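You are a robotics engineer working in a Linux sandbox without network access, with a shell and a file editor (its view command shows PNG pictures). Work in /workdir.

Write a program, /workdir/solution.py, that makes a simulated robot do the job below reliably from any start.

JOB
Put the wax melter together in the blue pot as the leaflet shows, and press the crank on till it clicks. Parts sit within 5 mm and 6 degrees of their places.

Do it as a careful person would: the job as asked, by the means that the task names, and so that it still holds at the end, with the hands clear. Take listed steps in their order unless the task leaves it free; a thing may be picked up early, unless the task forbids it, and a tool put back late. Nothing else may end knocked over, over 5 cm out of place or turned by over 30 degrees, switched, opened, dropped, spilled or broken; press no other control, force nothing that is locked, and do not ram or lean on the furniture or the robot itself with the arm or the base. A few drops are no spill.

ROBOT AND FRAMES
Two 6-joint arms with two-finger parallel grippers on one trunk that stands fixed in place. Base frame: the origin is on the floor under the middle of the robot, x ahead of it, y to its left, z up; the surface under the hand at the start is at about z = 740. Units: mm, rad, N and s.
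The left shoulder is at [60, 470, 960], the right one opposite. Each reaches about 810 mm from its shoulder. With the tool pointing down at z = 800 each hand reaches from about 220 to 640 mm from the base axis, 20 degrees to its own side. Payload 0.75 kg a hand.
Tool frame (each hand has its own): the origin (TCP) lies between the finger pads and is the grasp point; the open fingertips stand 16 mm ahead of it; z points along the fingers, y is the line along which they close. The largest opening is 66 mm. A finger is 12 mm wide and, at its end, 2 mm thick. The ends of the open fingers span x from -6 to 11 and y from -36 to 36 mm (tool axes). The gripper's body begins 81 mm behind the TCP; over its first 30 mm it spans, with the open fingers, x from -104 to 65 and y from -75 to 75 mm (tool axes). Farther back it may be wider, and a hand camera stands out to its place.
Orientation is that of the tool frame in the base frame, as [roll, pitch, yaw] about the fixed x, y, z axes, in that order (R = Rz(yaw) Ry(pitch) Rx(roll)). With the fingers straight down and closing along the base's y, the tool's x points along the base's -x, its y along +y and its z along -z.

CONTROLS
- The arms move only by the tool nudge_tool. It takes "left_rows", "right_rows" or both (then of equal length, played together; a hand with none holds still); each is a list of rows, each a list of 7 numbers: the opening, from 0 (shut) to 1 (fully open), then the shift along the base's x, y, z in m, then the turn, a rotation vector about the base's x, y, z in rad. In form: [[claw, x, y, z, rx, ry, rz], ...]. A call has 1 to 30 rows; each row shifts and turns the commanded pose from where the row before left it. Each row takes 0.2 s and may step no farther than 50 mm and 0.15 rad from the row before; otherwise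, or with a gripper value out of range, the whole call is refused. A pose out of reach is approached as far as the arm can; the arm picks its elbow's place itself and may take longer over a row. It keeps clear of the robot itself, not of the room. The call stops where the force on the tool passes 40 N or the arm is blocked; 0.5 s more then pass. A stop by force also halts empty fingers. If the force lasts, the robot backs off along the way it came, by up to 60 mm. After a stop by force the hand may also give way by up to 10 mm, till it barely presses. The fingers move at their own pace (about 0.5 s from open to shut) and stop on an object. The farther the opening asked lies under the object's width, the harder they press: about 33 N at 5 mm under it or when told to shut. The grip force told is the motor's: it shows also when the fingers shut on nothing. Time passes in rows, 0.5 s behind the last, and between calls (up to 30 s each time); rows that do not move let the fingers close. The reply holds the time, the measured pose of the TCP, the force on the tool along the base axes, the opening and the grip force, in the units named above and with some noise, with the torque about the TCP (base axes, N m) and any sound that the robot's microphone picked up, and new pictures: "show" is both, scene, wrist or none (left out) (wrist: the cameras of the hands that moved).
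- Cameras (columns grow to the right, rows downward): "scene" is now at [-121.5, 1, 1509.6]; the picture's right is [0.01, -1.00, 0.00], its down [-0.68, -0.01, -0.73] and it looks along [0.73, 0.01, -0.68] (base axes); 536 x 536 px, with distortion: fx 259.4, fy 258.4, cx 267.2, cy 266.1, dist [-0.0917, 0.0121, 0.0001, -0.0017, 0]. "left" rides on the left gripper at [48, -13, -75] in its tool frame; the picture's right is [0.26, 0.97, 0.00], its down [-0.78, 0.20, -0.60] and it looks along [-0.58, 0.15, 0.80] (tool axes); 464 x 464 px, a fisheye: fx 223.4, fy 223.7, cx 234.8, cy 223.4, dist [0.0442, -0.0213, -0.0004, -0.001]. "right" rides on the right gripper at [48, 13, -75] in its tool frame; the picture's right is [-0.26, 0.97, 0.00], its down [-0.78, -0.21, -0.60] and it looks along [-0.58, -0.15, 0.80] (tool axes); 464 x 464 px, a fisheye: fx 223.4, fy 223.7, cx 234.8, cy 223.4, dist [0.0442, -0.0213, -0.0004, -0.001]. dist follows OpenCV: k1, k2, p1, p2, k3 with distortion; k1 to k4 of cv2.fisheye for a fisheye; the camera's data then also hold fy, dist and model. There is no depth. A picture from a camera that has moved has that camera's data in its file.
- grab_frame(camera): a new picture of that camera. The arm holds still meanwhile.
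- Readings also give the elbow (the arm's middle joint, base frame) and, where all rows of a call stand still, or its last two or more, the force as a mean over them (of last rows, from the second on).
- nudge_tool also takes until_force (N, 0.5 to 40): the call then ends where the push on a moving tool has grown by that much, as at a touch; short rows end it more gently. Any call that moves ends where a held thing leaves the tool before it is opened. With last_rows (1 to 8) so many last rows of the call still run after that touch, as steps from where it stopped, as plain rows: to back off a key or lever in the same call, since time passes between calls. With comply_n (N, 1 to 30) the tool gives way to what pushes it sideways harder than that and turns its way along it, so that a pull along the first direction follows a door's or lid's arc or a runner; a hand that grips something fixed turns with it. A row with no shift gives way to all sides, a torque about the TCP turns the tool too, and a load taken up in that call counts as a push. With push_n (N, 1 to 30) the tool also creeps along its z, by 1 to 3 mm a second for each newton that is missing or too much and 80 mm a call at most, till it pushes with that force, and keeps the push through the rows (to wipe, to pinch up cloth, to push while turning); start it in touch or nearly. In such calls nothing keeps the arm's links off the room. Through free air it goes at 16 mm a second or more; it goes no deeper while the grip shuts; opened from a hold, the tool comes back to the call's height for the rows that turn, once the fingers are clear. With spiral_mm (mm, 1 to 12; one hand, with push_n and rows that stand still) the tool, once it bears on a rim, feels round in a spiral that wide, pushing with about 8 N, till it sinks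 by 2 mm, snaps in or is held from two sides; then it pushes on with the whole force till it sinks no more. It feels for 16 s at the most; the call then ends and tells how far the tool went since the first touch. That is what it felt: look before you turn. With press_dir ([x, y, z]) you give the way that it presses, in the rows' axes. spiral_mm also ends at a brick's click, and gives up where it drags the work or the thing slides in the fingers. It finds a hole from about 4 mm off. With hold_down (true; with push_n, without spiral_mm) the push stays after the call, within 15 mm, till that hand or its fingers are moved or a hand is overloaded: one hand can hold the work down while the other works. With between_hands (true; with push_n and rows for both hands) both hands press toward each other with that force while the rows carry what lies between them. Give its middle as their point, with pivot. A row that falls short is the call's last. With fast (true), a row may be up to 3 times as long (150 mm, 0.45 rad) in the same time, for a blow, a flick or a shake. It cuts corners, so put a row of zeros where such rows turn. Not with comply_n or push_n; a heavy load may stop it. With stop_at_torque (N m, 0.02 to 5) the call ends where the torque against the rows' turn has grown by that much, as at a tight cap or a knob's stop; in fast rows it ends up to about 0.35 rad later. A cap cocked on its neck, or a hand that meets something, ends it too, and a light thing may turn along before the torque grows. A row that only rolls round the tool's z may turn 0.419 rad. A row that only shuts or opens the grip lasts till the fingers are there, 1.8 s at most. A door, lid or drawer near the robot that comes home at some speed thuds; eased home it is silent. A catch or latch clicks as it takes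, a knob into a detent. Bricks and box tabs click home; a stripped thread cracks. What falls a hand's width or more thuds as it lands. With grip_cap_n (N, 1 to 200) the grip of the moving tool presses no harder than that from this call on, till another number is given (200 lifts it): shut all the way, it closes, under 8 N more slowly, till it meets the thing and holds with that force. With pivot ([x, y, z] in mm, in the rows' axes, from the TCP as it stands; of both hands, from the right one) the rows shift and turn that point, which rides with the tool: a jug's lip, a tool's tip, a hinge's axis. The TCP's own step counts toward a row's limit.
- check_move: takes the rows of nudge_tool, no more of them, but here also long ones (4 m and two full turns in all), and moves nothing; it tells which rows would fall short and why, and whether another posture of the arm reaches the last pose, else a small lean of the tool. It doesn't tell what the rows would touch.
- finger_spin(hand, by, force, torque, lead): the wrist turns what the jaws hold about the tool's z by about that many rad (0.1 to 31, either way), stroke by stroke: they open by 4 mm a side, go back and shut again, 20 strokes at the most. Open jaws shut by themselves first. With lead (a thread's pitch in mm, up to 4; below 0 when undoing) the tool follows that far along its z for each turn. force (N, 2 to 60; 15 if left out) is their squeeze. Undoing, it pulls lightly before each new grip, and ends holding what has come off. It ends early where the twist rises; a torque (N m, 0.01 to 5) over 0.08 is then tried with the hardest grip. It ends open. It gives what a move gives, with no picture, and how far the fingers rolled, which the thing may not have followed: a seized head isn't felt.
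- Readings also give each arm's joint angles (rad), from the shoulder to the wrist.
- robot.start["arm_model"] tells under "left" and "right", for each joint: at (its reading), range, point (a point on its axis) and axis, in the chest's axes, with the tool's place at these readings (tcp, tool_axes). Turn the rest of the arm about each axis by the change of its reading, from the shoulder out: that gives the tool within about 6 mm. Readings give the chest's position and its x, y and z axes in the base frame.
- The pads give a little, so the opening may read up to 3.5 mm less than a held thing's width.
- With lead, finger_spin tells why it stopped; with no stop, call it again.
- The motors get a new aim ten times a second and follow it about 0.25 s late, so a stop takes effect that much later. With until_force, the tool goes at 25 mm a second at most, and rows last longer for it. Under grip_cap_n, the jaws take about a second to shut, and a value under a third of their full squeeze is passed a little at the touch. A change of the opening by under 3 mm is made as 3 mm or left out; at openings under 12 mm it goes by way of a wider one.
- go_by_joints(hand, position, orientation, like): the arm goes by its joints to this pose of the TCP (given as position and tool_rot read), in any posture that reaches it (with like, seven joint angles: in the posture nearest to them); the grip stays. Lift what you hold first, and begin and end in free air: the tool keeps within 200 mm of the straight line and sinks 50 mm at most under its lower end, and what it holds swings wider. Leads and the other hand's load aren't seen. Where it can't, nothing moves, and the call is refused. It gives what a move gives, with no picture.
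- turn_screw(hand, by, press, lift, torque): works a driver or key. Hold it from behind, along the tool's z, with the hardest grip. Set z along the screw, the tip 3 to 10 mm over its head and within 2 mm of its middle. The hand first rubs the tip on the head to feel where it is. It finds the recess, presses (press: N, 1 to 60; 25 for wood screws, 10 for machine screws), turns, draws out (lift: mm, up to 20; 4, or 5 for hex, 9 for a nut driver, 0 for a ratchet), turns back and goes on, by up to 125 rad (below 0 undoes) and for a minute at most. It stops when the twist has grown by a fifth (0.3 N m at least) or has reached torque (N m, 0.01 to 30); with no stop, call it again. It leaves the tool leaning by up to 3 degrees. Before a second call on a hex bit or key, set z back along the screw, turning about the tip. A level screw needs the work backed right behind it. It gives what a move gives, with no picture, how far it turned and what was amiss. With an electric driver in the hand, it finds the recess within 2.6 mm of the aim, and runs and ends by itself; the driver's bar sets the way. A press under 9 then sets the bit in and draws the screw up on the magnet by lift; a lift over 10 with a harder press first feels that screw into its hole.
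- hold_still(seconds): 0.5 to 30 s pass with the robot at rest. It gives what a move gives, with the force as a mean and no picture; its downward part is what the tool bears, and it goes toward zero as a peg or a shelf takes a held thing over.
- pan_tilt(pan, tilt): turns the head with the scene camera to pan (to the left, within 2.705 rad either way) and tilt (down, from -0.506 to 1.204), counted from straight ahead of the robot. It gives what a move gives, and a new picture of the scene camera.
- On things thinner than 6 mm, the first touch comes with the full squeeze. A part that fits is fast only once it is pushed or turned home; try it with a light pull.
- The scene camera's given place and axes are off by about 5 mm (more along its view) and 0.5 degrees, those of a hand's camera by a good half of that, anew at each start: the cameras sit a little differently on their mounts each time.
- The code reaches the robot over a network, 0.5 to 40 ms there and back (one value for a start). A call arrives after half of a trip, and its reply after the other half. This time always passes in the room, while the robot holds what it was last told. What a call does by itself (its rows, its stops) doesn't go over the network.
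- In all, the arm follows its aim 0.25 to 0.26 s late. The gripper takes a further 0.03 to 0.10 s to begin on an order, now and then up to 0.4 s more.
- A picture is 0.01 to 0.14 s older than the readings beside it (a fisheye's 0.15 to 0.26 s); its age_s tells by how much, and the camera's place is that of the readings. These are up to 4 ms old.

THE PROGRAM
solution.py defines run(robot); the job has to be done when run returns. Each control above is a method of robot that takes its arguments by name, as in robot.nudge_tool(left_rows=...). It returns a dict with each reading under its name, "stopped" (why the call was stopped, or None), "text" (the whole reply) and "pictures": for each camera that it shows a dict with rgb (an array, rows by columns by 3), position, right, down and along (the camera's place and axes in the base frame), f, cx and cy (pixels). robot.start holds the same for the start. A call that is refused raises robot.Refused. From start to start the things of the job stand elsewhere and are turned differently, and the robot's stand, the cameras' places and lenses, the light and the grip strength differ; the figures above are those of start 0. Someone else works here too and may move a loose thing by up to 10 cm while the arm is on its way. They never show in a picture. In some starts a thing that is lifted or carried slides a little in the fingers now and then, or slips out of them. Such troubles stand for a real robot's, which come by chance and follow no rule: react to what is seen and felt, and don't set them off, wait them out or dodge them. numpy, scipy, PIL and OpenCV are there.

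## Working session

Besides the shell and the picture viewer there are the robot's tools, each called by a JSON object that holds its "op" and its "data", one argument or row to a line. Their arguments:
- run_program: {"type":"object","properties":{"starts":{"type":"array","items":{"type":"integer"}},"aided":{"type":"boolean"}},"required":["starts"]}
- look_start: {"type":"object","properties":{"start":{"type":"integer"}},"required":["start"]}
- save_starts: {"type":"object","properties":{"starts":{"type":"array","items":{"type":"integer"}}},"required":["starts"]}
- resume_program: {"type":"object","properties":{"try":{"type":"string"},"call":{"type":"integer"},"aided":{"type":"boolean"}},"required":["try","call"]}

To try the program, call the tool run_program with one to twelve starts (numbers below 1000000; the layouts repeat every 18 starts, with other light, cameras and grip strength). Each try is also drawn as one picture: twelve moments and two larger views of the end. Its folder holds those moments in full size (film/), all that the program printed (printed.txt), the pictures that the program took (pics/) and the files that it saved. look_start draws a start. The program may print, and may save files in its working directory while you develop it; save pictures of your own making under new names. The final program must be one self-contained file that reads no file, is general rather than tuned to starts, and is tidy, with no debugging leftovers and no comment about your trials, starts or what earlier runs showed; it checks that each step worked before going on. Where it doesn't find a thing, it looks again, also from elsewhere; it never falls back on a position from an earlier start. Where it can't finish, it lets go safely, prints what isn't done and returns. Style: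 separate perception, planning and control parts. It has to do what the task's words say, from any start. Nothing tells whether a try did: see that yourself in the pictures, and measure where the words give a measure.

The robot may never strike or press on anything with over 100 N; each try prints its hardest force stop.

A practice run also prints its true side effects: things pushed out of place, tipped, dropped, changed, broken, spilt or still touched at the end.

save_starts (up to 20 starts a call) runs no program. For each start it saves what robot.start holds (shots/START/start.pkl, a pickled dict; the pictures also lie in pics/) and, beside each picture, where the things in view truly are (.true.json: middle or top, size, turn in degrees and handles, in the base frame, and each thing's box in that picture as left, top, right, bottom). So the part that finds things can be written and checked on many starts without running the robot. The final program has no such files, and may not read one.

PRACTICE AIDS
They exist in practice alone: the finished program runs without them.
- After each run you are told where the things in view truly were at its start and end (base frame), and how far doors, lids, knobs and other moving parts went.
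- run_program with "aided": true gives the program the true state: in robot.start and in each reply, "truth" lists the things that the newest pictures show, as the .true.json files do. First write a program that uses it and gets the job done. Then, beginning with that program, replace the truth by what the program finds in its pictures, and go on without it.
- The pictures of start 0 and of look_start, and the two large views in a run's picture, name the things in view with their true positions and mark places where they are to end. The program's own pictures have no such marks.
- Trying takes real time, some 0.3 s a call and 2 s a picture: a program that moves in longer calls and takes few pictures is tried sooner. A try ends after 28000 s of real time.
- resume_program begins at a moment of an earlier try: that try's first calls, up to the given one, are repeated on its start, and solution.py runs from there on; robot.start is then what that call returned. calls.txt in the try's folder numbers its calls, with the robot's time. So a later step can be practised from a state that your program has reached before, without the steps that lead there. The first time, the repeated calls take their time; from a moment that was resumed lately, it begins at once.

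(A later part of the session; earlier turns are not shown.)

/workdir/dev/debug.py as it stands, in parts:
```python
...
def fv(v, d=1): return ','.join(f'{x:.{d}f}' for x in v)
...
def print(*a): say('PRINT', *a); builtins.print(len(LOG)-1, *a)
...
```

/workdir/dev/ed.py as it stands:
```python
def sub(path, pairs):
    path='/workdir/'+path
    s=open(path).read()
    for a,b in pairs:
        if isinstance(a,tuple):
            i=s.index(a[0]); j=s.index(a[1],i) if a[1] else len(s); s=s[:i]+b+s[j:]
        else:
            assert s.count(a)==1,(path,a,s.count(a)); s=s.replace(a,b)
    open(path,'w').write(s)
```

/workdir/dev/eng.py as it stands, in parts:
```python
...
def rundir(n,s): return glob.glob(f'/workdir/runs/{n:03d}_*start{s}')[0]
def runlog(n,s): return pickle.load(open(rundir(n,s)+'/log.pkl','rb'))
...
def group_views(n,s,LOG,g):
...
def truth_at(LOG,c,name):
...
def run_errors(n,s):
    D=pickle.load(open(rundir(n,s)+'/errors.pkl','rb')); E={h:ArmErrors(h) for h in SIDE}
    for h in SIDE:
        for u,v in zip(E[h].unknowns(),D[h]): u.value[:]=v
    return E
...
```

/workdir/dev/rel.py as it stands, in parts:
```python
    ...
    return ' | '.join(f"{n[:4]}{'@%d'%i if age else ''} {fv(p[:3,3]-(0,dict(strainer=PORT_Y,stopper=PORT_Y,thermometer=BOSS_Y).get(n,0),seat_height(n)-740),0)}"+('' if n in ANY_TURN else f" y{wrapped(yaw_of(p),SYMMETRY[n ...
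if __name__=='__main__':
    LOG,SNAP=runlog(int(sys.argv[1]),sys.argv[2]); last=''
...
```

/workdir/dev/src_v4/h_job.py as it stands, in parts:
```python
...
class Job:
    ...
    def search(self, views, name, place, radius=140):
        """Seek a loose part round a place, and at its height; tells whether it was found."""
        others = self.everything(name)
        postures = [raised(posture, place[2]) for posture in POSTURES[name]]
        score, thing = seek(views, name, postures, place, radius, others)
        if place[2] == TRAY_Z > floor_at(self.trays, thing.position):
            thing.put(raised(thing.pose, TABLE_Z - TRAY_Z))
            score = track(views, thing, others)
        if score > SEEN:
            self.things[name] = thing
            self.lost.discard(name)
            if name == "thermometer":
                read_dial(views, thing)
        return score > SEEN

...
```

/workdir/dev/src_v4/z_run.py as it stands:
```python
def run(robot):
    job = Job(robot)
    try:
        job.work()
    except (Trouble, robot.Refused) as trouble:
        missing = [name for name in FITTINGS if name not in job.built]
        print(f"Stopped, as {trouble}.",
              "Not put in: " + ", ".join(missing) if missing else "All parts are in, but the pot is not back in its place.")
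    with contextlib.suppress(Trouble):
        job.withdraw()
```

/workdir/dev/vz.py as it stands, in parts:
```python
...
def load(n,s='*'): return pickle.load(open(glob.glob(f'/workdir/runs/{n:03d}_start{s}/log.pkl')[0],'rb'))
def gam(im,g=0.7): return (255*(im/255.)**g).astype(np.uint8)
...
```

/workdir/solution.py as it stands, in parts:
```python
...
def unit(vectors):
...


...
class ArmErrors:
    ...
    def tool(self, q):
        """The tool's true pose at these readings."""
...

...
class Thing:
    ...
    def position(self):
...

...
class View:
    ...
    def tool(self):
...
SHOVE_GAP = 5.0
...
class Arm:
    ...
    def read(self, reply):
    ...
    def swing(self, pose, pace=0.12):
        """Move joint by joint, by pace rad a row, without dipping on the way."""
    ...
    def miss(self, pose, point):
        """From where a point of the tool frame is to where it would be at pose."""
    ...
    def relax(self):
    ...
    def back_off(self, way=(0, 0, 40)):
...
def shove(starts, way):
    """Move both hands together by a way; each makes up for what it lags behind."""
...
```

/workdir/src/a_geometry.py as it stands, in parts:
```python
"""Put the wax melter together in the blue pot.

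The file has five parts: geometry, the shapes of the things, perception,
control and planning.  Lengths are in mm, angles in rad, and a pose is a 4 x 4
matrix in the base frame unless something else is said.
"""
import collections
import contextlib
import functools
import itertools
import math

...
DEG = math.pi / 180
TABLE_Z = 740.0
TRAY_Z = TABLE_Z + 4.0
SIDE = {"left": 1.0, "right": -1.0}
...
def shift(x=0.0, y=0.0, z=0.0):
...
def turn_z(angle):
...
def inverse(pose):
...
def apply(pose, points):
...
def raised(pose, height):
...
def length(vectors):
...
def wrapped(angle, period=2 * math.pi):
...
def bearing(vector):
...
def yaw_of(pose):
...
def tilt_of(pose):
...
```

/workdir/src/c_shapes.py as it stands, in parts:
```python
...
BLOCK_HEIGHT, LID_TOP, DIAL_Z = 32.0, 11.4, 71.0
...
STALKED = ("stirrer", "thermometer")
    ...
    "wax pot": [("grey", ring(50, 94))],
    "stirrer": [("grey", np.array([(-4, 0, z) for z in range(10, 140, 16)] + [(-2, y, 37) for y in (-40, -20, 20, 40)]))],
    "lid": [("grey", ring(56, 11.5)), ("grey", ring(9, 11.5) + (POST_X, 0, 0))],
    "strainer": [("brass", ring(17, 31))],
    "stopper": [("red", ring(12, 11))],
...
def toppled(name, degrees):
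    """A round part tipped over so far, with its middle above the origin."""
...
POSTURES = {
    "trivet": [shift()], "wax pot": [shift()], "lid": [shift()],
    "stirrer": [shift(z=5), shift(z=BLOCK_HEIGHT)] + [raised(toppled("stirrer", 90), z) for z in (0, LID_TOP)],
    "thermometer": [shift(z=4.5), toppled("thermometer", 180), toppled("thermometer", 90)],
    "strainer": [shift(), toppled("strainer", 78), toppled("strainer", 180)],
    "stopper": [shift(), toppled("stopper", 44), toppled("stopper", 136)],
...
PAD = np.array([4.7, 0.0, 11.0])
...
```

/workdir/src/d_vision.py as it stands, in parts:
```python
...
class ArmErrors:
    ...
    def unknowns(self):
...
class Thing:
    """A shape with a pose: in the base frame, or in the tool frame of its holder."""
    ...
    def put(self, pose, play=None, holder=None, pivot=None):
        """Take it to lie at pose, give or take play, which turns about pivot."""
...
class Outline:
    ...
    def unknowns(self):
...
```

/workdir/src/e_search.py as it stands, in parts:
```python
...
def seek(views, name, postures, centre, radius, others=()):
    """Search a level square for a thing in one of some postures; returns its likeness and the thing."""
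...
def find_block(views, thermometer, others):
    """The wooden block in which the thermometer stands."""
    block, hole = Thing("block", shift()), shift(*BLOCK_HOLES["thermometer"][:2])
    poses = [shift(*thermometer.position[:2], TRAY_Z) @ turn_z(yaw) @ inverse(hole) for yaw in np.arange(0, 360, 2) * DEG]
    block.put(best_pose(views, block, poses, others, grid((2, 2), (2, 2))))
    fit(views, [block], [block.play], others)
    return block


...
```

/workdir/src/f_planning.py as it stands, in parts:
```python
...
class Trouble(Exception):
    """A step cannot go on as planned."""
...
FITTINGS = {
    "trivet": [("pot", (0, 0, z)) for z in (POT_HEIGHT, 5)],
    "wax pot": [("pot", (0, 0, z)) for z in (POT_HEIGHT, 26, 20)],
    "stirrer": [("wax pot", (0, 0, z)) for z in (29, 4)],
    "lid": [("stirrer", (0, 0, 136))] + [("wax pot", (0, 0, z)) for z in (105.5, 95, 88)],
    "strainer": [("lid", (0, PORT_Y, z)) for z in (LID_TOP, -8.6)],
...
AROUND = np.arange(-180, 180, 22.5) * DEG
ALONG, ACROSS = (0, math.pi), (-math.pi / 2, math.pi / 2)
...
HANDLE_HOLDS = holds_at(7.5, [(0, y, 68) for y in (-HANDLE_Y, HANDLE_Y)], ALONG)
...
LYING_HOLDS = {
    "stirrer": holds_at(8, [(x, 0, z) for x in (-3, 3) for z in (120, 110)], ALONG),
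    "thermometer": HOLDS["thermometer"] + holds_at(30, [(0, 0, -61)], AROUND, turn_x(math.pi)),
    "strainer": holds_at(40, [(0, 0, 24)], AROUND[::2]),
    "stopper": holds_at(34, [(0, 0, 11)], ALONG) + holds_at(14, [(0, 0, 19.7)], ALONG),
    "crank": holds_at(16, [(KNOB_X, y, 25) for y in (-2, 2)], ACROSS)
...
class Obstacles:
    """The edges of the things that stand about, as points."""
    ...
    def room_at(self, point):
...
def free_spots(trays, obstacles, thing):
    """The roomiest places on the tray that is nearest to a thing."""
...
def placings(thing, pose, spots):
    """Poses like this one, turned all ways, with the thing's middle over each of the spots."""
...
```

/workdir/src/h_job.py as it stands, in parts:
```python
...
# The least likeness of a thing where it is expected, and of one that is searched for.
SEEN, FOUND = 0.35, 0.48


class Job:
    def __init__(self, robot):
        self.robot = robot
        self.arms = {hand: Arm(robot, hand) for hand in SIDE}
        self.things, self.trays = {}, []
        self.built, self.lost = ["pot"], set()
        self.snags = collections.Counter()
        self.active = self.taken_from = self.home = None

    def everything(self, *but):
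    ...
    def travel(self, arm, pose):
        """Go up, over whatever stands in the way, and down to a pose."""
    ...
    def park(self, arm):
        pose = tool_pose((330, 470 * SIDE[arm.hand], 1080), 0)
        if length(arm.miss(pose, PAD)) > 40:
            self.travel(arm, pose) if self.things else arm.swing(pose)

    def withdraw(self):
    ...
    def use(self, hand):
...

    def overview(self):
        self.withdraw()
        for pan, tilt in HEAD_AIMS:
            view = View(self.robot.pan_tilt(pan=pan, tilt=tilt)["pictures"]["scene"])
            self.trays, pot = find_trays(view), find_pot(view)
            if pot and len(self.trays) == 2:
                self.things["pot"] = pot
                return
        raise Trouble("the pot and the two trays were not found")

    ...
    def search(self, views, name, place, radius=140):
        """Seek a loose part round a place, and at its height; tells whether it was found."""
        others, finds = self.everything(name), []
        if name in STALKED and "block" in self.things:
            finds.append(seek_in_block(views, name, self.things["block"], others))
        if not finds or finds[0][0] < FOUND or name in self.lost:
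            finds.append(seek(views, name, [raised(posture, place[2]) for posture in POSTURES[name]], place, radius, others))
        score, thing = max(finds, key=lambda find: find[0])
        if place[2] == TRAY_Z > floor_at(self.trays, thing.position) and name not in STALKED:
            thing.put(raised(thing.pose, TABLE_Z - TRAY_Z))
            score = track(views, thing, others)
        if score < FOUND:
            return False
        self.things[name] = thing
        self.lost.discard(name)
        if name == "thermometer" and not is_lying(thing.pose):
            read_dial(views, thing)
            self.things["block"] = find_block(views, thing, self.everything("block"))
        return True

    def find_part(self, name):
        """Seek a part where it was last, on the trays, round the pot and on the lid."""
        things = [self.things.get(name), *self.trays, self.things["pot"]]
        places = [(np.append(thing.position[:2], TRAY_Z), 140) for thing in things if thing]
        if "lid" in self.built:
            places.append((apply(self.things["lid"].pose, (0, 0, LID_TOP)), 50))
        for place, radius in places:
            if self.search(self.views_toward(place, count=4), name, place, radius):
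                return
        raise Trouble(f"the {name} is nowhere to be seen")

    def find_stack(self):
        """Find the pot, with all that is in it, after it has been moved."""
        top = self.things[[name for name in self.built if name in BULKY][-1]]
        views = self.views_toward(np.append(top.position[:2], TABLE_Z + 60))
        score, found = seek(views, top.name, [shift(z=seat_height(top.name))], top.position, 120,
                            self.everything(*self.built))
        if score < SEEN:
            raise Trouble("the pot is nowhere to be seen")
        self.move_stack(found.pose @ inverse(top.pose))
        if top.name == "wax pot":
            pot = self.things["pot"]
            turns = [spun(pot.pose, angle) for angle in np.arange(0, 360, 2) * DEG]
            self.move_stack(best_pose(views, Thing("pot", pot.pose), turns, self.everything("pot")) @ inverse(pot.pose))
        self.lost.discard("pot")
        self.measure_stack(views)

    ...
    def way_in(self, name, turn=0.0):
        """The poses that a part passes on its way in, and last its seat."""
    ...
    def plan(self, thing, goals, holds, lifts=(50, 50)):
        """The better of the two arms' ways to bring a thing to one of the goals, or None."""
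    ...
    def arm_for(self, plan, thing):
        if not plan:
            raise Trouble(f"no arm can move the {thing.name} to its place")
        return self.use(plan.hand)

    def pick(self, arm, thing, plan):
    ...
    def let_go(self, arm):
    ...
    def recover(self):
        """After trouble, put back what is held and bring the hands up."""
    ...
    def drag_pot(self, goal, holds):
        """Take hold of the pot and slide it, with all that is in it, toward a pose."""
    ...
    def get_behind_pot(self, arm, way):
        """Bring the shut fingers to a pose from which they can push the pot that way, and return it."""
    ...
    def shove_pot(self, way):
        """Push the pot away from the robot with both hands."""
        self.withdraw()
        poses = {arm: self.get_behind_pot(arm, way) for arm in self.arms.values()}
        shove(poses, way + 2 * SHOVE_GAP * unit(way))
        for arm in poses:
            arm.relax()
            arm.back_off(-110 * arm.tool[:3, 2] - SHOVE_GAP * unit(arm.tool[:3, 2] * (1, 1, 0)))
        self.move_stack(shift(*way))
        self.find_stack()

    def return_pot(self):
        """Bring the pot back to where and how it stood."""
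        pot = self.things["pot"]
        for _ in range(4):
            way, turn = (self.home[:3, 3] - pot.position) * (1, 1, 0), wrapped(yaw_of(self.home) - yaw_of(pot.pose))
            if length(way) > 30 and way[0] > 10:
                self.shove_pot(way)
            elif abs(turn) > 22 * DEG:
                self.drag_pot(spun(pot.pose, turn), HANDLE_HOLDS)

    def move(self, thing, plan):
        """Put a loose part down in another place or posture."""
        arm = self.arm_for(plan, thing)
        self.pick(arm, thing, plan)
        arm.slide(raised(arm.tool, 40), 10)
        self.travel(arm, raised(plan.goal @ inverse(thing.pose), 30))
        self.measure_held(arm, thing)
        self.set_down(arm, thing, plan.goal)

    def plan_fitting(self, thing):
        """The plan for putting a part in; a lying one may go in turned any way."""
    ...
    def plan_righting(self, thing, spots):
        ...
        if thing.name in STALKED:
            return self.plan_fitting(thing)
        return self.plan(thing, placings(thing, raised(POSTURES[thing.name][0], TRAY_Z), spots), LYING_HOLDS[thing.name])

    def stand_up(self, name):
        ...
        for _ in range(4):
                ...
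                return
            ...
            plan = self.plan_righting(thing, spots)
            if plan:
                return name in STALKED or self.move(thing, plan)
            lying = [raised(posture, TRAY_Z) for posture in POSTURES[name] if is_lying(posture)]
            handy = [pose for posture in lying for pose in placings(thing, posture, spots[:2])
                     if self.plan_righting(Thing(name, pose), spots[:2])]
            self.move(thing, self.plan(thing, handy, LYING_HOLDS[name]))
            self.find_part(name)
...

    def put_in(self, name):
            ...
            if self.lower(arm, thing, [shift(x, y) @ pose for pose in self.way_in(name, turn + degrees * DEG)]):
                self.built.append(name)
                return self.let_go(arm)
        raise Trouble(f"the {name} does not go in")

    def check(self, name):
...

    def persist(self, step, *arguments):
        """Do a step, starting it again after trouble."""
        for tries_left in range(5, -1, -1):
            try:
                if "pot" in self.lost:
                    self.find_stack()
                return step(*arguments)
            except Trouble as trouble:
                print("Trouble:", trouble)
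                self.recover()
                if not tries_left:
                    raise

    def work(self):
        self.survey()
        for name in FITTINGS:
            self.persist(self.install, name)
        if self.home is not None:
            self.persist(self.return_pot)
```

```bash
cd /workdir && for s in 56 63 61; do grep -v '   \. ' runs/016_start$s/trace.txt | awk '$1>=160' | grep -E 'seek|block' | cut -c1-150 | head; echo; done; for s in 58 62; do grep -v '   \. ' runs/016_start$s/trace.txt | awk '$1>=322' | grep -E 'seek|see' | cut -c1-150 | head -16; echo; done; grep -h -E "left the|slip|leaves|lost|cut short" runs/0*/printed.txt | cut -c1-150 | head -40
```

```text
178   in block stirrer 0.30 (342.4,-272.1,749.8 y50.4 t0.4) T[401.0,-313.0,725 y-35 t107]
178   seek stirrer 0.60 (348.7,-265.2,763.3 y-179.6 t96.6) T[401.0,-313.0,725 y-35 t107]

184   in block stirrer 0.17 (407.0,-256.8,749.1 y41.3 t0.3) T[399.0,-155.0,726 y-83 t53]
184   seek stirrer 0.46 (415.5,-179.9,728.2 y37.3 t80.3) T[399.0,-155.0,726 y-83 t53]
194   in block stirrer 0.27 (405.6,-257.5,749.1 y-43.1 t0.2) T[399.0,-155.0,726 y-83 t53]
194   seek stirrer 0.45 (317.4,371.3,742.0 y-107.8 t91.0) T[399.0,-155.0,726 y-83 t53]
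208   in block stirrer 0.19 (404.5,-258.1,749.7 y-32.3 t0.4) T[399.0,-155.0,726 y-83 t53]
208   seek stirrer 0.65 (397.1,-144.3,782.4 y137.1 t113.4) T[399.0,-155.0,726 y-83 t53]

197   in block stirrer 0.15 (303.9,-280.3,749.0 y38.0 t0.3) T[-82.0,-523.0,-2 y5 t90]
197   seek stirrer 0.36 (255.7,-200.9,742.3 y-170.0 t91.5) T[-82.0,-523.0,-2 y5 t90]
207   in block stirrer 0.23 (302.7,-275.4,749.1 y-30.5 t0.1) T[-82.0,-523.0,-2 y5 t90]
207   seek stirrer 0.46 (301.8,400.5,752.6 y87.1 t89.9) T[-82.0,-523.0,-2 y5 t90]
219   in block stirrer 0.17 (297.1,-273.2,749.1 y-36.4 t0.5) T[-82.0,-523.0,-2 y5 t90]
219   seek stirrer 0.49 (378.1,-265.8,734.3 y7.6 t80.6) T[-82.0,-523.0,-2 y5 t90]

335   seek thermometer 0.36 (358.4,-183.2,741.5 y-169.7 t77.8) T[498.0,-560.0,734 y153 t90]
344   seek thermometer 0.33 (357.8,398.4,744.3 y-172.7 t76.9) T[498.0,-560.0,734 y153 t90]
353   seek thermometer 0.37 (361.9,-184.4,736.1 y-174.4 t67.3) T[498.0,-560.0,734 y153 t90]
361   seek thermometer 0.41 (298.4,-30.5,748.4 y0.0 t0.0) T[498.0,-560.0,734 y153 t90]
369   seek thermometer 0.33 (378.3,41.0,849.7 y-173.8 t65.2) T[498.0,-560.0,734 y153 t90]
369 PRINT Trouble: the thermometer is nowhere to be seen
377   seek thermometer 0.32 (311.6,-184.9,746.7 y-114.3 t84.8) T[498.0,-560.0,734 y153 t90]
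386   seek thermometer 0.34 (357.2,398.9,743.3 y-172.9 t76.8) T[498.0,-560.0,734 y153 t90]
395   seek thermometer 0.30 (418.9,-174.5,747.7 y-141.6 t80.5) T[498.0,-560.0,734 y153 t90]
403   seek thermometer 0.31 (336.2,108.9,757.3 y129.2 t69.7) T[498.0,-560.0,734 y153 t90]
411   seek thermometer 0.29 (372.3,42.6,851.3 y177.5 t77.9) T[498.0,-560.0,734 y153 t90]
411 PRINT Trouble: the thermometer is nowhere to be seen
419   seek thermometer 0.38 (359.9,-182.4,739.0 y-174.7 t78.5) T[498.0,-560.0,734 y153 t90]
428   seek thermometer 0.36 (357.6,397.7,748.7 y-169.3 t85.2) T[498.0,-560.0,734 y153 t90]
437   seek thermometer 0.36 (358.8,-184.5,734.3 y-168.6 t65.8) T[498.0,-560.0,734 y153 t90]
445   seek thermometer 0.38 (301.6,-42.8,748.5 y0.0 t0.0) T[498.0,-560.0,734 y153 t90]

334   seek thermometer 0.41 (388.0,-247.8,744.2 y-159.7 t82.6) T[415.0,-561.0,740 y-153 t180]
343   seek thermometer 0.37 (414.4,48.5,751.4 y173.1 t68.1) T[415.0,-561.0,740 y-153 t180]
352   seek thermometer 0.45 (426.1,-349.8,750.4 y-174.3 t78.4) T[415.0,-561.0,740 y-153 t180]
360   seek thermometer 0.48 (367.5,105.5,759.6 y86.3 t99.7) T[415.0,-561.0,740 y-153 t180]
368   seek thermometer 0.37 (429.1,18.2,851.1 y-78.1 t67.2) T[415.0,-561.0,740 y-153 t180]
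368 PRINT Trouble: the thermometer is nowhere to be seen
376   seek thermometer 0.41 (387.4,-246.7,743.3 y-171.8 t80.1) T[415.0,-561.0,740 y-153 t180]
385   seek thermometer 0.40 (671.5,144.8,738.6 y-90.9 t70.0) T[415.0,-561.0,740 y-153 t180]
394   seek thermometer 0.45 (426.7,-309.3,753.4 y-179.2 t82.3) T[415.0,-561.0,740 y-153 t180]
402   seek thermometer 0.39 (329.9,-63.3,748.5 y-0.0 t0.2) T[415.0,-561.0,740 y-153 t180]
410   seek thermometer 0.35 (384.6,-39.0,859.6 y-111.8 t87.8) T[415.0,-561.0,740 y-153 t180]
410 PRINT Trouble: the thermometer is nowhere to be seen
418   seek thermometer 0.50 (358.6,-375.5,776.9 y89.3 t101.0) T[415.0,-561.0,740 y-153 t180]
422   see thermometer 0.28 (356.3,-372.9,780.3 y92.5 t105.4) T[415.0,-561.0,740 y-153 t180]
430   seek thermometer 0.39 (334.1,-313.4,739.1 y102.2 t72.7) T[415.0,-561.0,740 y-153 t180]
439   seek thermometer 0.46 (425.1,53.8,740.5 y176.1 t80.2) T[415.0,-561.0,740 y-153 t180]

149 ! ['stopped in row 6 (left hand): the held thing left the tool; the commanded pose is now the measured one']
149 Trouble: a move was stopped: stopped in row 6 (left hand): the held thing left the tool; the commanded pose is now the measured one
251 ! ['stopped in row 6 (left hand): the held thing left the tool; the commanded pose is now the measured one']
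251 Trouble: a move was stopped: stopped in row 6 (left hand): the held thing left the tool; the commanded pose is now the measured one
292 ! ['stopped in row 2 (left hand): the held thing left the tool; the commanded pose is now the measured one']
292 Trouble: a move was stopped: stopped in row 2 (left hand): the held thing left the tool; the commanded pose is now the measured one
127 ! ['stopped in row 6 (left hand): the held thing left the tool; the commanded pose is now the measured one']
127 Trouble: a move was stopped: stopped in row 6 (left hand): the held thing left the tool; the commanded pose is now the measured one
201 ! ['stopped in row 6 (right hand): the held thing left the tool; the commanded pose is now the measured one']
201 Trouble: a move was stopped: stopped in row 6 (right hand): the held thing left the tool; the commanded pose is now the measured one
324 ! ['stopped in row 5 (right hand): the held thing left the tool; the commanded pose is now the measured one']
324 Trouble: a move was stopped: stopped in row 5 (right hand): the held thing left the tool; the commanded pose is now the measured one
84 ! ['stopped in row 5 (right hand): the held thing left the tool; the commanded pose is now the measured one']
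84 Stopped, as a move was stopped: stopped in row 5 (right hand): the held thing left the tool; the commanded pose is now the measured one. Not put in
```

```bash
cd /workdir/dev && python3 - <<'E'
from eng import *
ims=[]
for s,c in ((56,178),(63,208)):
    LOG,SNAP=runlog(16,s); G=[x for x in SNAP if x[0]=='search' and x[1]>160][:4]
    V,T=group_views(16,s,LOG,G)
    ims+=[gam(v.lens['rgb'][...,::-1]) for v in V[:3]]
    print(truth_at(LOG,G[-1][1],'stirrer'))
cv2.imwrite('/workdir/m1.png',np.vstack([np.hstack(ims[:3]),np.hstack(ims[3:])]))
E
```

```text
{'name': 'stirrer', 'centre': [401.0, -313.0, 768.0], 'size': [94.0, 8.0, 142.0], 'yaw': -125.0, 'tilt': 107, 'foot_top_z': [725.0, 810.0]}
{'name': 'stirrer', 'centre': [399.0, -155.0, 789.0], 'size': [94.0, 8.0, 142.0], 'yaw': -173.0, 'tilt': 53, 'foot_top_z': [726.0, 852.0]}
```

View /workdir/m1.png

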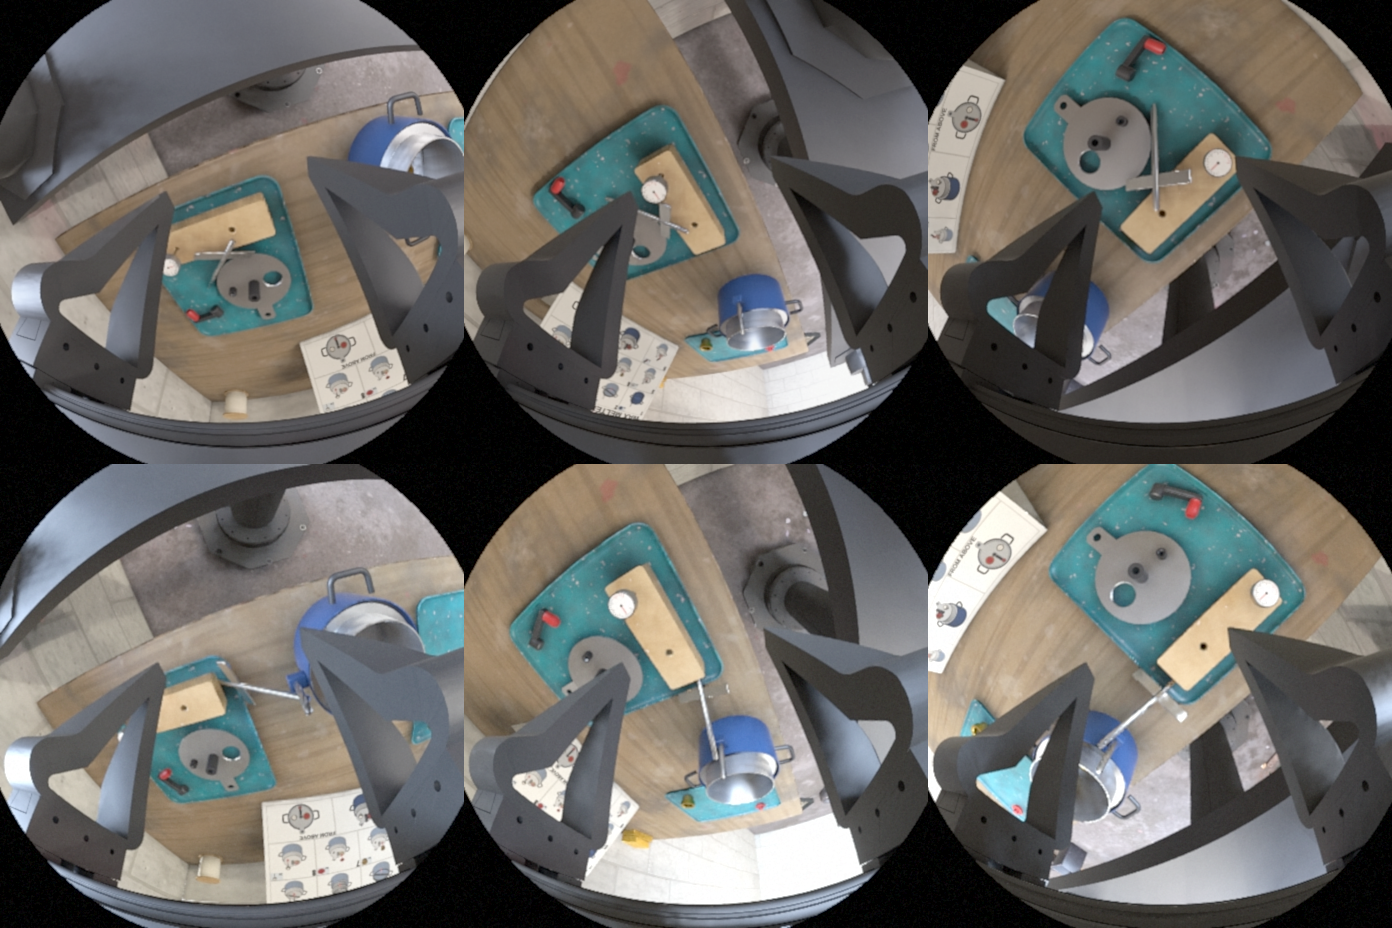

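```bash
cd /workdir && grep -E "Trouble" runs/00[4-9]*/printed.txt runs/01[0-2]*/printed.txt | sed 's/runs\///; s/\/printed.txt//' | cut -c1-110 | grep -v "has turned" | head -70; ls runs | grep -E '^0(0[4-9]|1[0-2])' | wc -l
```

```text
008_start1:278 Trouble: the pot is no longer where it was
008_start1:464 Trouble: the pot is no longer where it was
008_start1:486 Trouble: a place is out of the left arm's reach
008_start1:499 Trouble: the fingers have not closed on the crank
008_start1:508 Trouble: the pot is no longer where it was
008_start1:516 Trouble: the pot is no longer where it was
008_start10:261 Trouble: the lid does not go in
008_start10:432 Trouble: the pot is no longer where it was
008_start10:454 Trouble: a place is out of the left arm's reach
008_start10:472 Trouble: the fingers have not closed on the thermometer
008_start3:283 Trouble: the fingers have not closed on the stopper
008_start3:291 Trouble: the stopper is no longer where it was
008_start3:425 Trouble: the crank does not sit in its place
008_start3:429 Trouble: no arm can move the crank to its place
008_start3:429 Trouble: no arm can move the crank to its place
008_start3:429 Trouble: no arm can move the crank to its place
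008_start3:429 Trouble: no arm can move the crank to its place
009_start10:279 Trouble: the stopper is no longer where it was
009_start3:239 Trouble: the strainer is no longer where it was
009_start5:149 Trouble: a move was stopped: stopped in row 6 (left hand): the held thing left the tool; the co
010_start18:53 Trouble: the pot is no longer where it was
010_start20:230 Trouble: the strainer is no longer where it was
010_start20:370 Trouble: the fingers have not closed on the crank
010_start20:385 Trouble: the fingers have not closed on the crank
010_start20:450 Trouble: the pot is no longer where it was
010_start24:74 Trouble: the pot is no longer where it was
010_start24:418 Trouble: a move was stopped: stopped in row 2 (right hand): the force on the tool passed its l
010_start26:298 Trouble: the lid does not go in
010_start26:383 Trouble: the lid does not go in
010_start26:465 Trouble: the lid does not go in
010_start26:547 Trouble: the lid does not go in
010_start26:628 Trouble: the lid does not go in
010_start27:302 Trouble: the fingers have not closed on the stopper
010_start27:315 Trouble: the fingers have not closed on the stopper
010_start29:251 Trouble: a move was stopped: stopped in row 6 (left hand): the held thing left the tool; the c
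010_start29:270 Trouble: the fingers have not closed on the strainer
010_start29:311 Trouble: the fingers have not closed on the stopper
010_start29:327 Trouble: the fingers have not closed on the stopper
010_start29:340 Trouble: the fingers have not closed on the stopper
011_start27:285 Trouble: a move was stopped: stopped in row 3 (left hand): the force on the tool passed its li
011_start27:461 Trouble: the stopper does not go home
011_start27:610 Trouble: the stopper does not go home
011_start27:753 Trouble: the stopper does not go home
011_start27:898 Trouble: the stopper does not go home
011_start27:1040 Trouble: the stopper does not go home
011_start29:269 Trouble: the fingers have met more than the stopper's hold
011_start29:292 Trouble: a move was stopped: stopped in row 2 (left hand): the held thing left the tool; the c
011_start39:127 Trouble: a move was stopped: stopped in row 6 (left hand): the held thing left the tool; the c
011_start41:201 Trouble: a move was stopped: stopped in row 6 (right hand): the held thing left the tool; the 
012_start48:294 Trouble: the fingers have not closed on the stopper
012_start48:301 Trouble: the stopper is no longer where it was
012_start49:155 Trouble: the fingers have not closed on the stirrer
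012_start49:168 Trouble: the fingers have not closed on the stirrer
012_start49:176 Trouble: the stirrer is no longer where it was
012_start49:184 Trouble: the stirrer is no longer where it was
012_start49:190 Trouble: a move was stopped: stopped in row 4 (right hand): the force on the tool passed its l
012_start49:191 Trouble: a move was stopped: stopped in row 3 (right hand): the force on the tool passed its l
012_start50:324 Trouble: a move was stopped: stopped in row 5 (right hand): the held thing left the tool; the 
58
```

```bash
cd /workdir/dev && cat > t16.py <<'E'
# planning for a lying stalked part
import eng
from eng import *
def job_at(n,s,call):
    LOG,SNAP=runlog(n,s); sn=[x for x in SNAP if x[1]<=call][-1]
    class R: start=LOG[call][2]
    j=Job(R); E=pickle.load(open(rundir(n,s)+'/errors.pkl','rb'))
    for h,a in j.arms.items():
        for u,v in zip(a.errors.unknowns(),E[h]): u.value=v
    for name,pose,holder in sn[5]:
        if name=='tray': j.trays.append(Thing(name,pose))
        else: j.things[name]=Thing(name,pose)
    return j
if __name__=='__main__':
  j=job_at(16,56,178); t=j.things['stirrer']; print(t.pose, apply(t.pose,(0,0,71)), apply(t.pose,(0,0,142)))
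  spots=free_spots(j.trays,Obstacles(j.everything('stirrer')),t); print(spots[:2])
  for name in STALKED:
    for yaw in AROUND[::2]:
      p=shift(420,-420)@turn_z(yaw)@raised(toppled(name,90),TRAY_Z); t0=time.time()
      if name=='thermometer': j.things['lid'].put(j.way_in('lid')[-1])
      j.things.pop('crank',0)
      pl=j.plan_fitting(Thing(name,p)); print(name,round(yaw/DEG),pl and (pl.hand,round(pl.cost,1),round(180-tilt_of(p@pl.grasp)/DEG),round(180-tilt_of(pl.goal@pl.grasp)/DEG)),'%.1fs'%(time.time()-t0))
E
python3 t16.py
```

```text
[[  -0.16    0.69    0.7   348.72]
 [  -0.      0.71   -0.7  -265.25]
 [  -0.99   -0.11   -0.11  763.27]
 [   0.      0.      0.      1.  ]] [ 398.69 -315.03  755.12] [ 448.65 -364.82  746.97]
[array([ 406.17, -377.82,  743.96]), array([ 436.16, -378.54,  743.9 ])]
stirrer -180 None 0.0s
stirrer -135 None 0.0s
stirrer -90 ('right', np.float64(6.4), 44, 46) 1.1s
stirrer -45 None 1.7s
stirrer 0 ('right', np.float64(9.4), 40, 50) 0.6s
stirrer 45 ('right', np.float64(9.0), 40, 50) 1.7s
stirrer 90 ('right', np.float64(10.1), 40, 50) 1.7s
stirrer 135 None 1.8s
thermometer -180 None 0.2s
thermometer -135 ('right', np.float64(8.2), 48, 46) 0.5s
thermometer -90 ('right', np.float64(7.7), 44, 46) 0.8s
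thermometer -45 ('right', np.float64(7.6), 40, 50) 0.9s
thermometer 0 ('right', np.float64(7.7), 48, 46) 1.0s
thermometer 45 ('right', np.float64(6.5), 40, 50) 0.7s
thermometer 90 ('right', np.float64(7.2), 45, 50) 1.1s
thermometer 135 ('right', np.float64(10.4), 40, 50) 1.1s
```

```bash
cd /workdir/dev && cat > t17.py <<'E'
from t16 import *
POSTURES['stirrer'][2:]=[toppled('stirrer',a) for a in (107,90,75,55)]
for s,k in ((56,0),(63,0)):
    LOG,SNAP=runlog(16,s); G=[x for x in SNAP if x[0]=='search' and x[1]>160][k:k+4]
    V,T=group_views(16,s,LOG,G); T=[t for t in T if t.name!='stirrer']; tr=truth_at(LOG,G[-1][1],'stirrer'); best=[]
    for p in POSTURES['stirrer'][2:]:
        t0=time.time(); sc,t=seek(V,'stirrer',[raised(p,TRAY_Z)],(350,-240),140,T); best.append((sc,t))
        print(s,round(tilt_of(p)/DEG),'%.2f'%sc,apply(t.pose,t.middle)-tr['centre'],round(tilt_of(t.pose)/DEG),tr['tilt'],'roll',round(math.asin(t.pose[2,1])/DEG),'%.0fs'%(time.time()-t0),flush=True)
    j=job_at(16,s,G[-1][1]); t=j.things['stirrer']=max(best,key=lambda b:b[0])[1]
    print('direct',j.plan_fitting(t))
    O=Obstacles(j.everything('stirrer'))
    pl=j.plan(t,[t.pose],LYING_HOLDS['stirrer']); print('in place',pl and pl.cost)
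    spots=free_spots(j.trays,O,t); print([(fv(x,0),round(O.room_at(x))) for x in spots])
    for pose in placings(t,raised(toppled('stirrer',90),TRAY_Z),spots[:1]):
        a=j.plan_fitting(Thing('stirrer',pose)); b=j.plan(t,[pose],LYING_HOLDS['stirrer']); print(round(bearing(pose[:2,2])/DEG),a and round(a.cost,1),b and round(b.cost,1))
E
python3 t17.py
```

```text
56 107 0.57 [-2.6  -2.98 -5.48] 100 107 roll -15 64s
56 90 0.54 [ -3.46  -4.4  -10.32] 110 107 roll -9 63s
56 75 0.56 [-4.43 -0.47 -8.21] 65 107 roll 6 64s
56 55 0.32 [ -5.33 116.25   6.65] 58 107 roll -5 9s
direct None
in place None
[('406,-378,744', 39), ('436,-379,744', 35), ('466,-379,744', 29), ('498,-290,744', 27), ('349,-256,744', 22), ('348,-286,744', 21)]
-180 None None
-135 None None
-90 6.9 None
-45 7.2 None
0 10.0 None
45 None None
90 None None
135 None None
63 107 0.44 [ 12.82  35.6  -11.17] 94 53 roll 0 66s
63 90 0.47 [  0.48  37.39 -37.94] 79 53 roll 2 66s
63 75 0.41 [ 11.31  26.4  -16.91] 87 53 roll 2 66s
63 55 0.45 [  33.95 -251.47    0.95] 34 53 roll -4 8s
direct Transfer(cost=np.float64(4.60083985093196), hand='right', grasp=array([[  0.69,  -0.  ,   0.72, -14.18],
       [ -0.  ,  -1.  ,  -0.  ,   0.  ],
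       [  0.72,   0.  ,  -0.69, 124.26],
       [  0.  ,   0.  ,   0.  ,   1.  ]]), width=8, opening=28, goal=array([[  0.93,   0.37,   0.  , 397.84],
       [ -0.37,   0.93,   0.  , -16.65],
       [  0.  ,   0.  ,   1.  , 763.21],
       [  0.  ,   0.  ,   0.  ,   1.  ]]))
in place 2.1647346943424135
[('473,-366,744', 39), ('503,-366,744', 34), ('593,-335,744', 28), ('563,-276,744', 27), ('412,-247,744', 21), ('413,-277,744', 21)]
-180 None None
-135 None 7.7
-90 6.8 5.0
-45 8.4 5.6
0 None 6.6
45 None None
90 None None
135 None None
```

```bash
cd /workdir && cp -r src dev/src_v5 && cd dev && python3 - <<'E'
from ed import sub
sub('src/a_geometry.py',[(('"""Put the wax','import collections'),'''"""Put the wax melter together in the blue pot.

Each arm first learns its own errors from pictures of a tray.  The pot is then
drawn within reach, the parts go in in the leaflet's order, each checked by
eye, the crank is pressed till it clicks, and the pot is slid back.

The sections are geometry, shapes, perception, planning, control and the job.
Lengths are in mm, angles in rad, and a pose is a 4 x 4 matrix in the base
frame unless something else is said.
"""
''')])
sub('src/c_shapes.py',[('''    "stirrer": [("grey", np.array([(-4, 0, z) for z in range(10, 140, 16)] + [(-2, y, 37) for y in (-40, -20, 20, 40)]))],
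''','''    "stirrer": [("grey", np.array([(-4, 0, z) for z in range(10, 140, 16)]
                                  + [(-2, y, 37) for y in (-40, -20, 20, 40)]))],
''')])
sub('src/e_search.py',[('''    poses = [shift(*thermometer.position[:2], TRAY_Z) @ turn_z(yaw) @ inverse(hole) for yaw in np.arange(0, 360, 2) * DEG]
''','''    poses = [shift(*thermometer.position[:2], TRAY_Z) @ turn_z(yaw) @ inverse(hole) for yaw in FULL_CIRCLE]
''')])
sub('src/a_geometry.py',[('TABLE_Z = 740.0\n','FULL_CIRCLE = np.arange(0, 360, 2) * DEG\nTABLE_Z = 740.0\n')])
sub('src/f_planning.py',[('for z in (120, 110)], ALONG)','for z in (120, 110, 132, 65)], ALONG)')])
sub('src/h_job.py',[
('''        if length(arm.miss(pose, PAD)) > 40:
            self.travel(arm, pose) if self.things else arm.swing(pose)
''','''        if length(arm.miss(pose, PAD)) < 40:
            return
        if self.things:
            self.travel(arm, pose)
        else:
            arm.swing(pose)
'''),
('''    def overview(self):
        self.withdraw()
''','''    def overview(self):
        """Begin a new map with the pot and the trays as the head sees them."""
        self.withdraw()
'''),
('''                self.things["pot"] = pot
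                return
''','''                self.things, self.lost = {"pot": pot}, set()
                return
'''),
('''            finds.append(seek(views, name, [raised(posture, place[2]) for posture in POSTURES[name]], place, radius, others))
''','''            postures = [raised(posture, place[2]) for posture in POSTURES[name]]
            finds.append(seek(views, name, postures, place, radius, others))
'''),
('''thing.position) and name not in STALKED:''','''thing.position):'''),
('''        """Seek a part where it was last, on the trays, round the pot and on the lid."""
        things = [self.things.get(name), *self.trays, self.things["pot"]]
        places = [(np.append(thing.position[:2], TRAY_Z), 140) for thing in things if thing]
        if "lid" in self.built:
            places.append((apply(self.things["lid"].pose, (0, 0, LID_TOP)), 50))
''','''        """Seek a part where it was last, on the trays, round the pot, on the lid and beyond the trays."""
        things = [self.things.get(name), *self.trays, self.things["pot"]]
        places = [(np.append(thing.position[:2], TRAY_Z), 140) for thing in things if thing]
        if "lid" in self.built:
            places.append((apply(self.things["lid"].pose, (0, 0, LID_TOP)), 50))
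        for tray, side in zip(self.trays, SIDE.values()):
            places.append((np.append(tray.position[:2] + (0, 240 * side), TRAY_Z), 140))
'''),
('''for angle in np.arange(0, 360, 2) * DEG]''','''for angle in FULL_CIRCLE]'''),
(('''    def return_pot(self):''','''    def move(self'''),'''    def return_pot(self):
        """Bring the pot back to where and how it stood."""
        pot = self.things["pot"]
        for _ in range(4):
            way = (self.home[:3, 3] - pot.position) * (1, 1, 0)
            if length(way) < 30 and abs(wrapped(yaw_of(self.home) - yaw_of(pot.pose))) < 22 * DEG:
                return
            if way[0] > 20:
                self.shove_pot(way)
            else:
                self.drag_pot(self.home, HANDLE_HOLDS)
        raise Trouble("the pot does not go back")

'''),
('''        return self.plan(thing, placings(thing, raised(POSTURES[thing.name][0], TRAY_Z), spots), LYING_HOLDS[thing.name])
''','''        standing = raised(POSTURES[thing.name][0], TRAY_Z)
        return self.plan(thing, placings(thing, standing, spots), LYING_HOLDS[thing.name])
'''),
('''            if plan:
                return name in STALKED or self.move(thing, plan)
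''','''            if plan:
                if name not in STALKED:
                    self.move(thing, plan)
                return
'''),
('''        if not plan:
            raise Trouble(f"no arm can move the {thing.name} to its place")
        return self.use(plan.hand)
''','''        if plan:
            return self.use(plan.hand)
        if thing.name not in self.built:
            self.lost.add(thing.name)
        raise Trouble(f"no arm can move the {thing.name} to its place")
'''),
('''                self.built.append(name)
                return self.let_go(arm)
''','''                self.built.append(name)
                self.let_go(arm)
                return
'''),
(('''    def persist(self''',None),'''    def persist(self, step, *arguments):
        """Do a step, starting it again after trouble."""
        for tries_left in reversed(range(TRIES)):
            try:
                self.recover()
                if "pot" in self.lost:
                    self.find_stack()
                step(*arguments)
                return
            except (Trouble, self.robot.Refused) as trouble:
                if not tries_left:
                    raise
                print(f"Trying again, as {trouble}.")

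    def work(self):
        self.persist(self.survey)
        for name in FITTINGS:
            self.persist(self.install, name)
            self.to_do.remove(name)
        if self.home is not None:
            self.persist(self.return_pot)
'''),
('''        self.built, self.lost = ["pot"], set()
''','''        self.to_do, self.built, self.lost = list(FITTINGS), ["pot"], set()
'''),
('''SEEN, FOUND = 0.35, 0.48


class Job:
''','''SEEN, FOUND = 0.35, 0.48
TRIES = 7


class Job:
    """The map of the things, which of them are in the pot or lost from sight, and the steps."""

'''),
])
open('/workdir/src/z_run.py','w').write('''

def run(robot):
    job = Job(robot)
    try:
        job.work()
        print("The wax melter is put together.")
    except (Trouble, robot.Refused) as trouble:
        undone = [f"fitting the {name}" for name in job.to_do]
        if job.home is not None:
            undone.append("putting the pot back")
        print(f"Stopped, as {trouble}. Not done: {', '.join(undone)}.")
    finally:
        for step in (job.recover, job.withdraw):
            with contextlib.suppress(Trouble, robot.Refused):
                step()
''')
E
cd .. && ./build.sh final && awk 'length>120{print FILENAME": "FNR": "length}' solution.py; python3 -m pyflakes solution.py 2>&1 | head; python3 - <<'E'
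import ast,re,collections
s=open('/workdir/solution.py').read(); t=ast.parse(s)
words=collections.Counter(re.findall(r'[A-Za-z_]\w*',s))
for n in ast.walk(t):
    if isinstance(n,(ast.FunctionDef,ast.ClassDef)) and words[n.name]<2: print('unused',n.name)
    if isinstance(n,ast.Name) and isinstance(n.ctx,ast.Store) and words[n.id]<2: print('unused',n.id)
    if isinstance(n,ast.Attribute) and isinstance(n.ctx,ast.Store) and words[n.attr]<2: print('unused',n.attr)
import builtins,symtable
top={x.get_name() for x in symtable.symtable(s,'s','exec').get_symbols() if x.is_assigned() or x.is_imported() or x.is_namespace()}
def walk(tb):
    for x in tb.get_symbols():
        if x.is_global() and x.get_name() not in top and not hasattr(builtins,x.get_name()): print('undefined',x.get_name(),tb.get_name())
    for c in tb.get_children(): walk(c)
walk(symtable.symtable(s,'s','exec'))
print([m.start() for m in re.finditer(r'\n{4,}',s)], [s[m.start()-30:m.end()+20] for m in re.finditer(r'[^\n]\n{1,2}(def |class |# ====.*\n# [A-Z])',s)])
E
```

```text
1989 solution.py
python3.13: No module named pyflakes
unused __len__
[] ['atial.transform import Rotation\n\n# =============================================================================\n# Geometry\n# ==========', 'le), holder=thermometer.holder)\n# =============================================================================\n# Planning\n# ==========', 'o bear")\n\n\n@functools.lru_cache\ndef finger_sweep(way):\n ', '[arm], PAD)) for arm in starts}\n# =============================================================================\n# The job\n# ===========']
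```

```bash
cd /workdir/dev && python3 - <<'E'
from ed import sub
import glob
sub('src/h_job.py',[('except (Trouble, self.robot.Refused) as trouble:','except Trouble as trouble:'),
('''        poses = {arm: self.get_behind_pot(arm, way) for arm in self.arms.values()}
        shove(poses, way + 2 * SHOVE_GAP * unit(way))
        for arm in poses:
            arm.relax()
            arm.back_off(-110 * arm.tool[:3, 2] - SHOVE_GAP * unit(arm.tool[:3, 2] * (1, 1, 0)))
''','''        poses = {}
        try:
            for arm in self.arms.values():
                poses[arm] = self.get_behind_pot(arm, way)
            shove(poses, way + 2 * SHOVE_GAP * unit(way))
        finally:
            for arm in poses:
                arm.relax()
                arm.back_off(-110 * arm.tool[:3, 2] - SHOVE_GAP * unit(arm.tool[:3, 2] * (1, 1, 0)))
''')])
for f in sorted(glob.glob('/workdir/src/*.py')):
    s=open(f).read().strip('\n')
    open(f,'w').write(s+('\n' if 'z_run' in f else '\n\n\n'))
E
python3 mock.py 3 && cd .. && ./build.sh final && grep -n -B3 -A3 '^# Planning' solution.py
```

```text
3 344 1769 62 12s pot r 2.5/0 | triv l 1.8/0 | wax  l 2.8/0 | stir r 0.9/0 | lid r 1.6/0 | stra l 3.9/0 | stop l 2.8/0 | stop r 0.0/0 | ther r 2.7/8 | cran r 5.8/42 | cran r 2.9/0
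1997 solution.py
1004-
1005-
1006-# =============================================================================
1007:# Planning
1008-# =============================================================================
1009-
1010-
```

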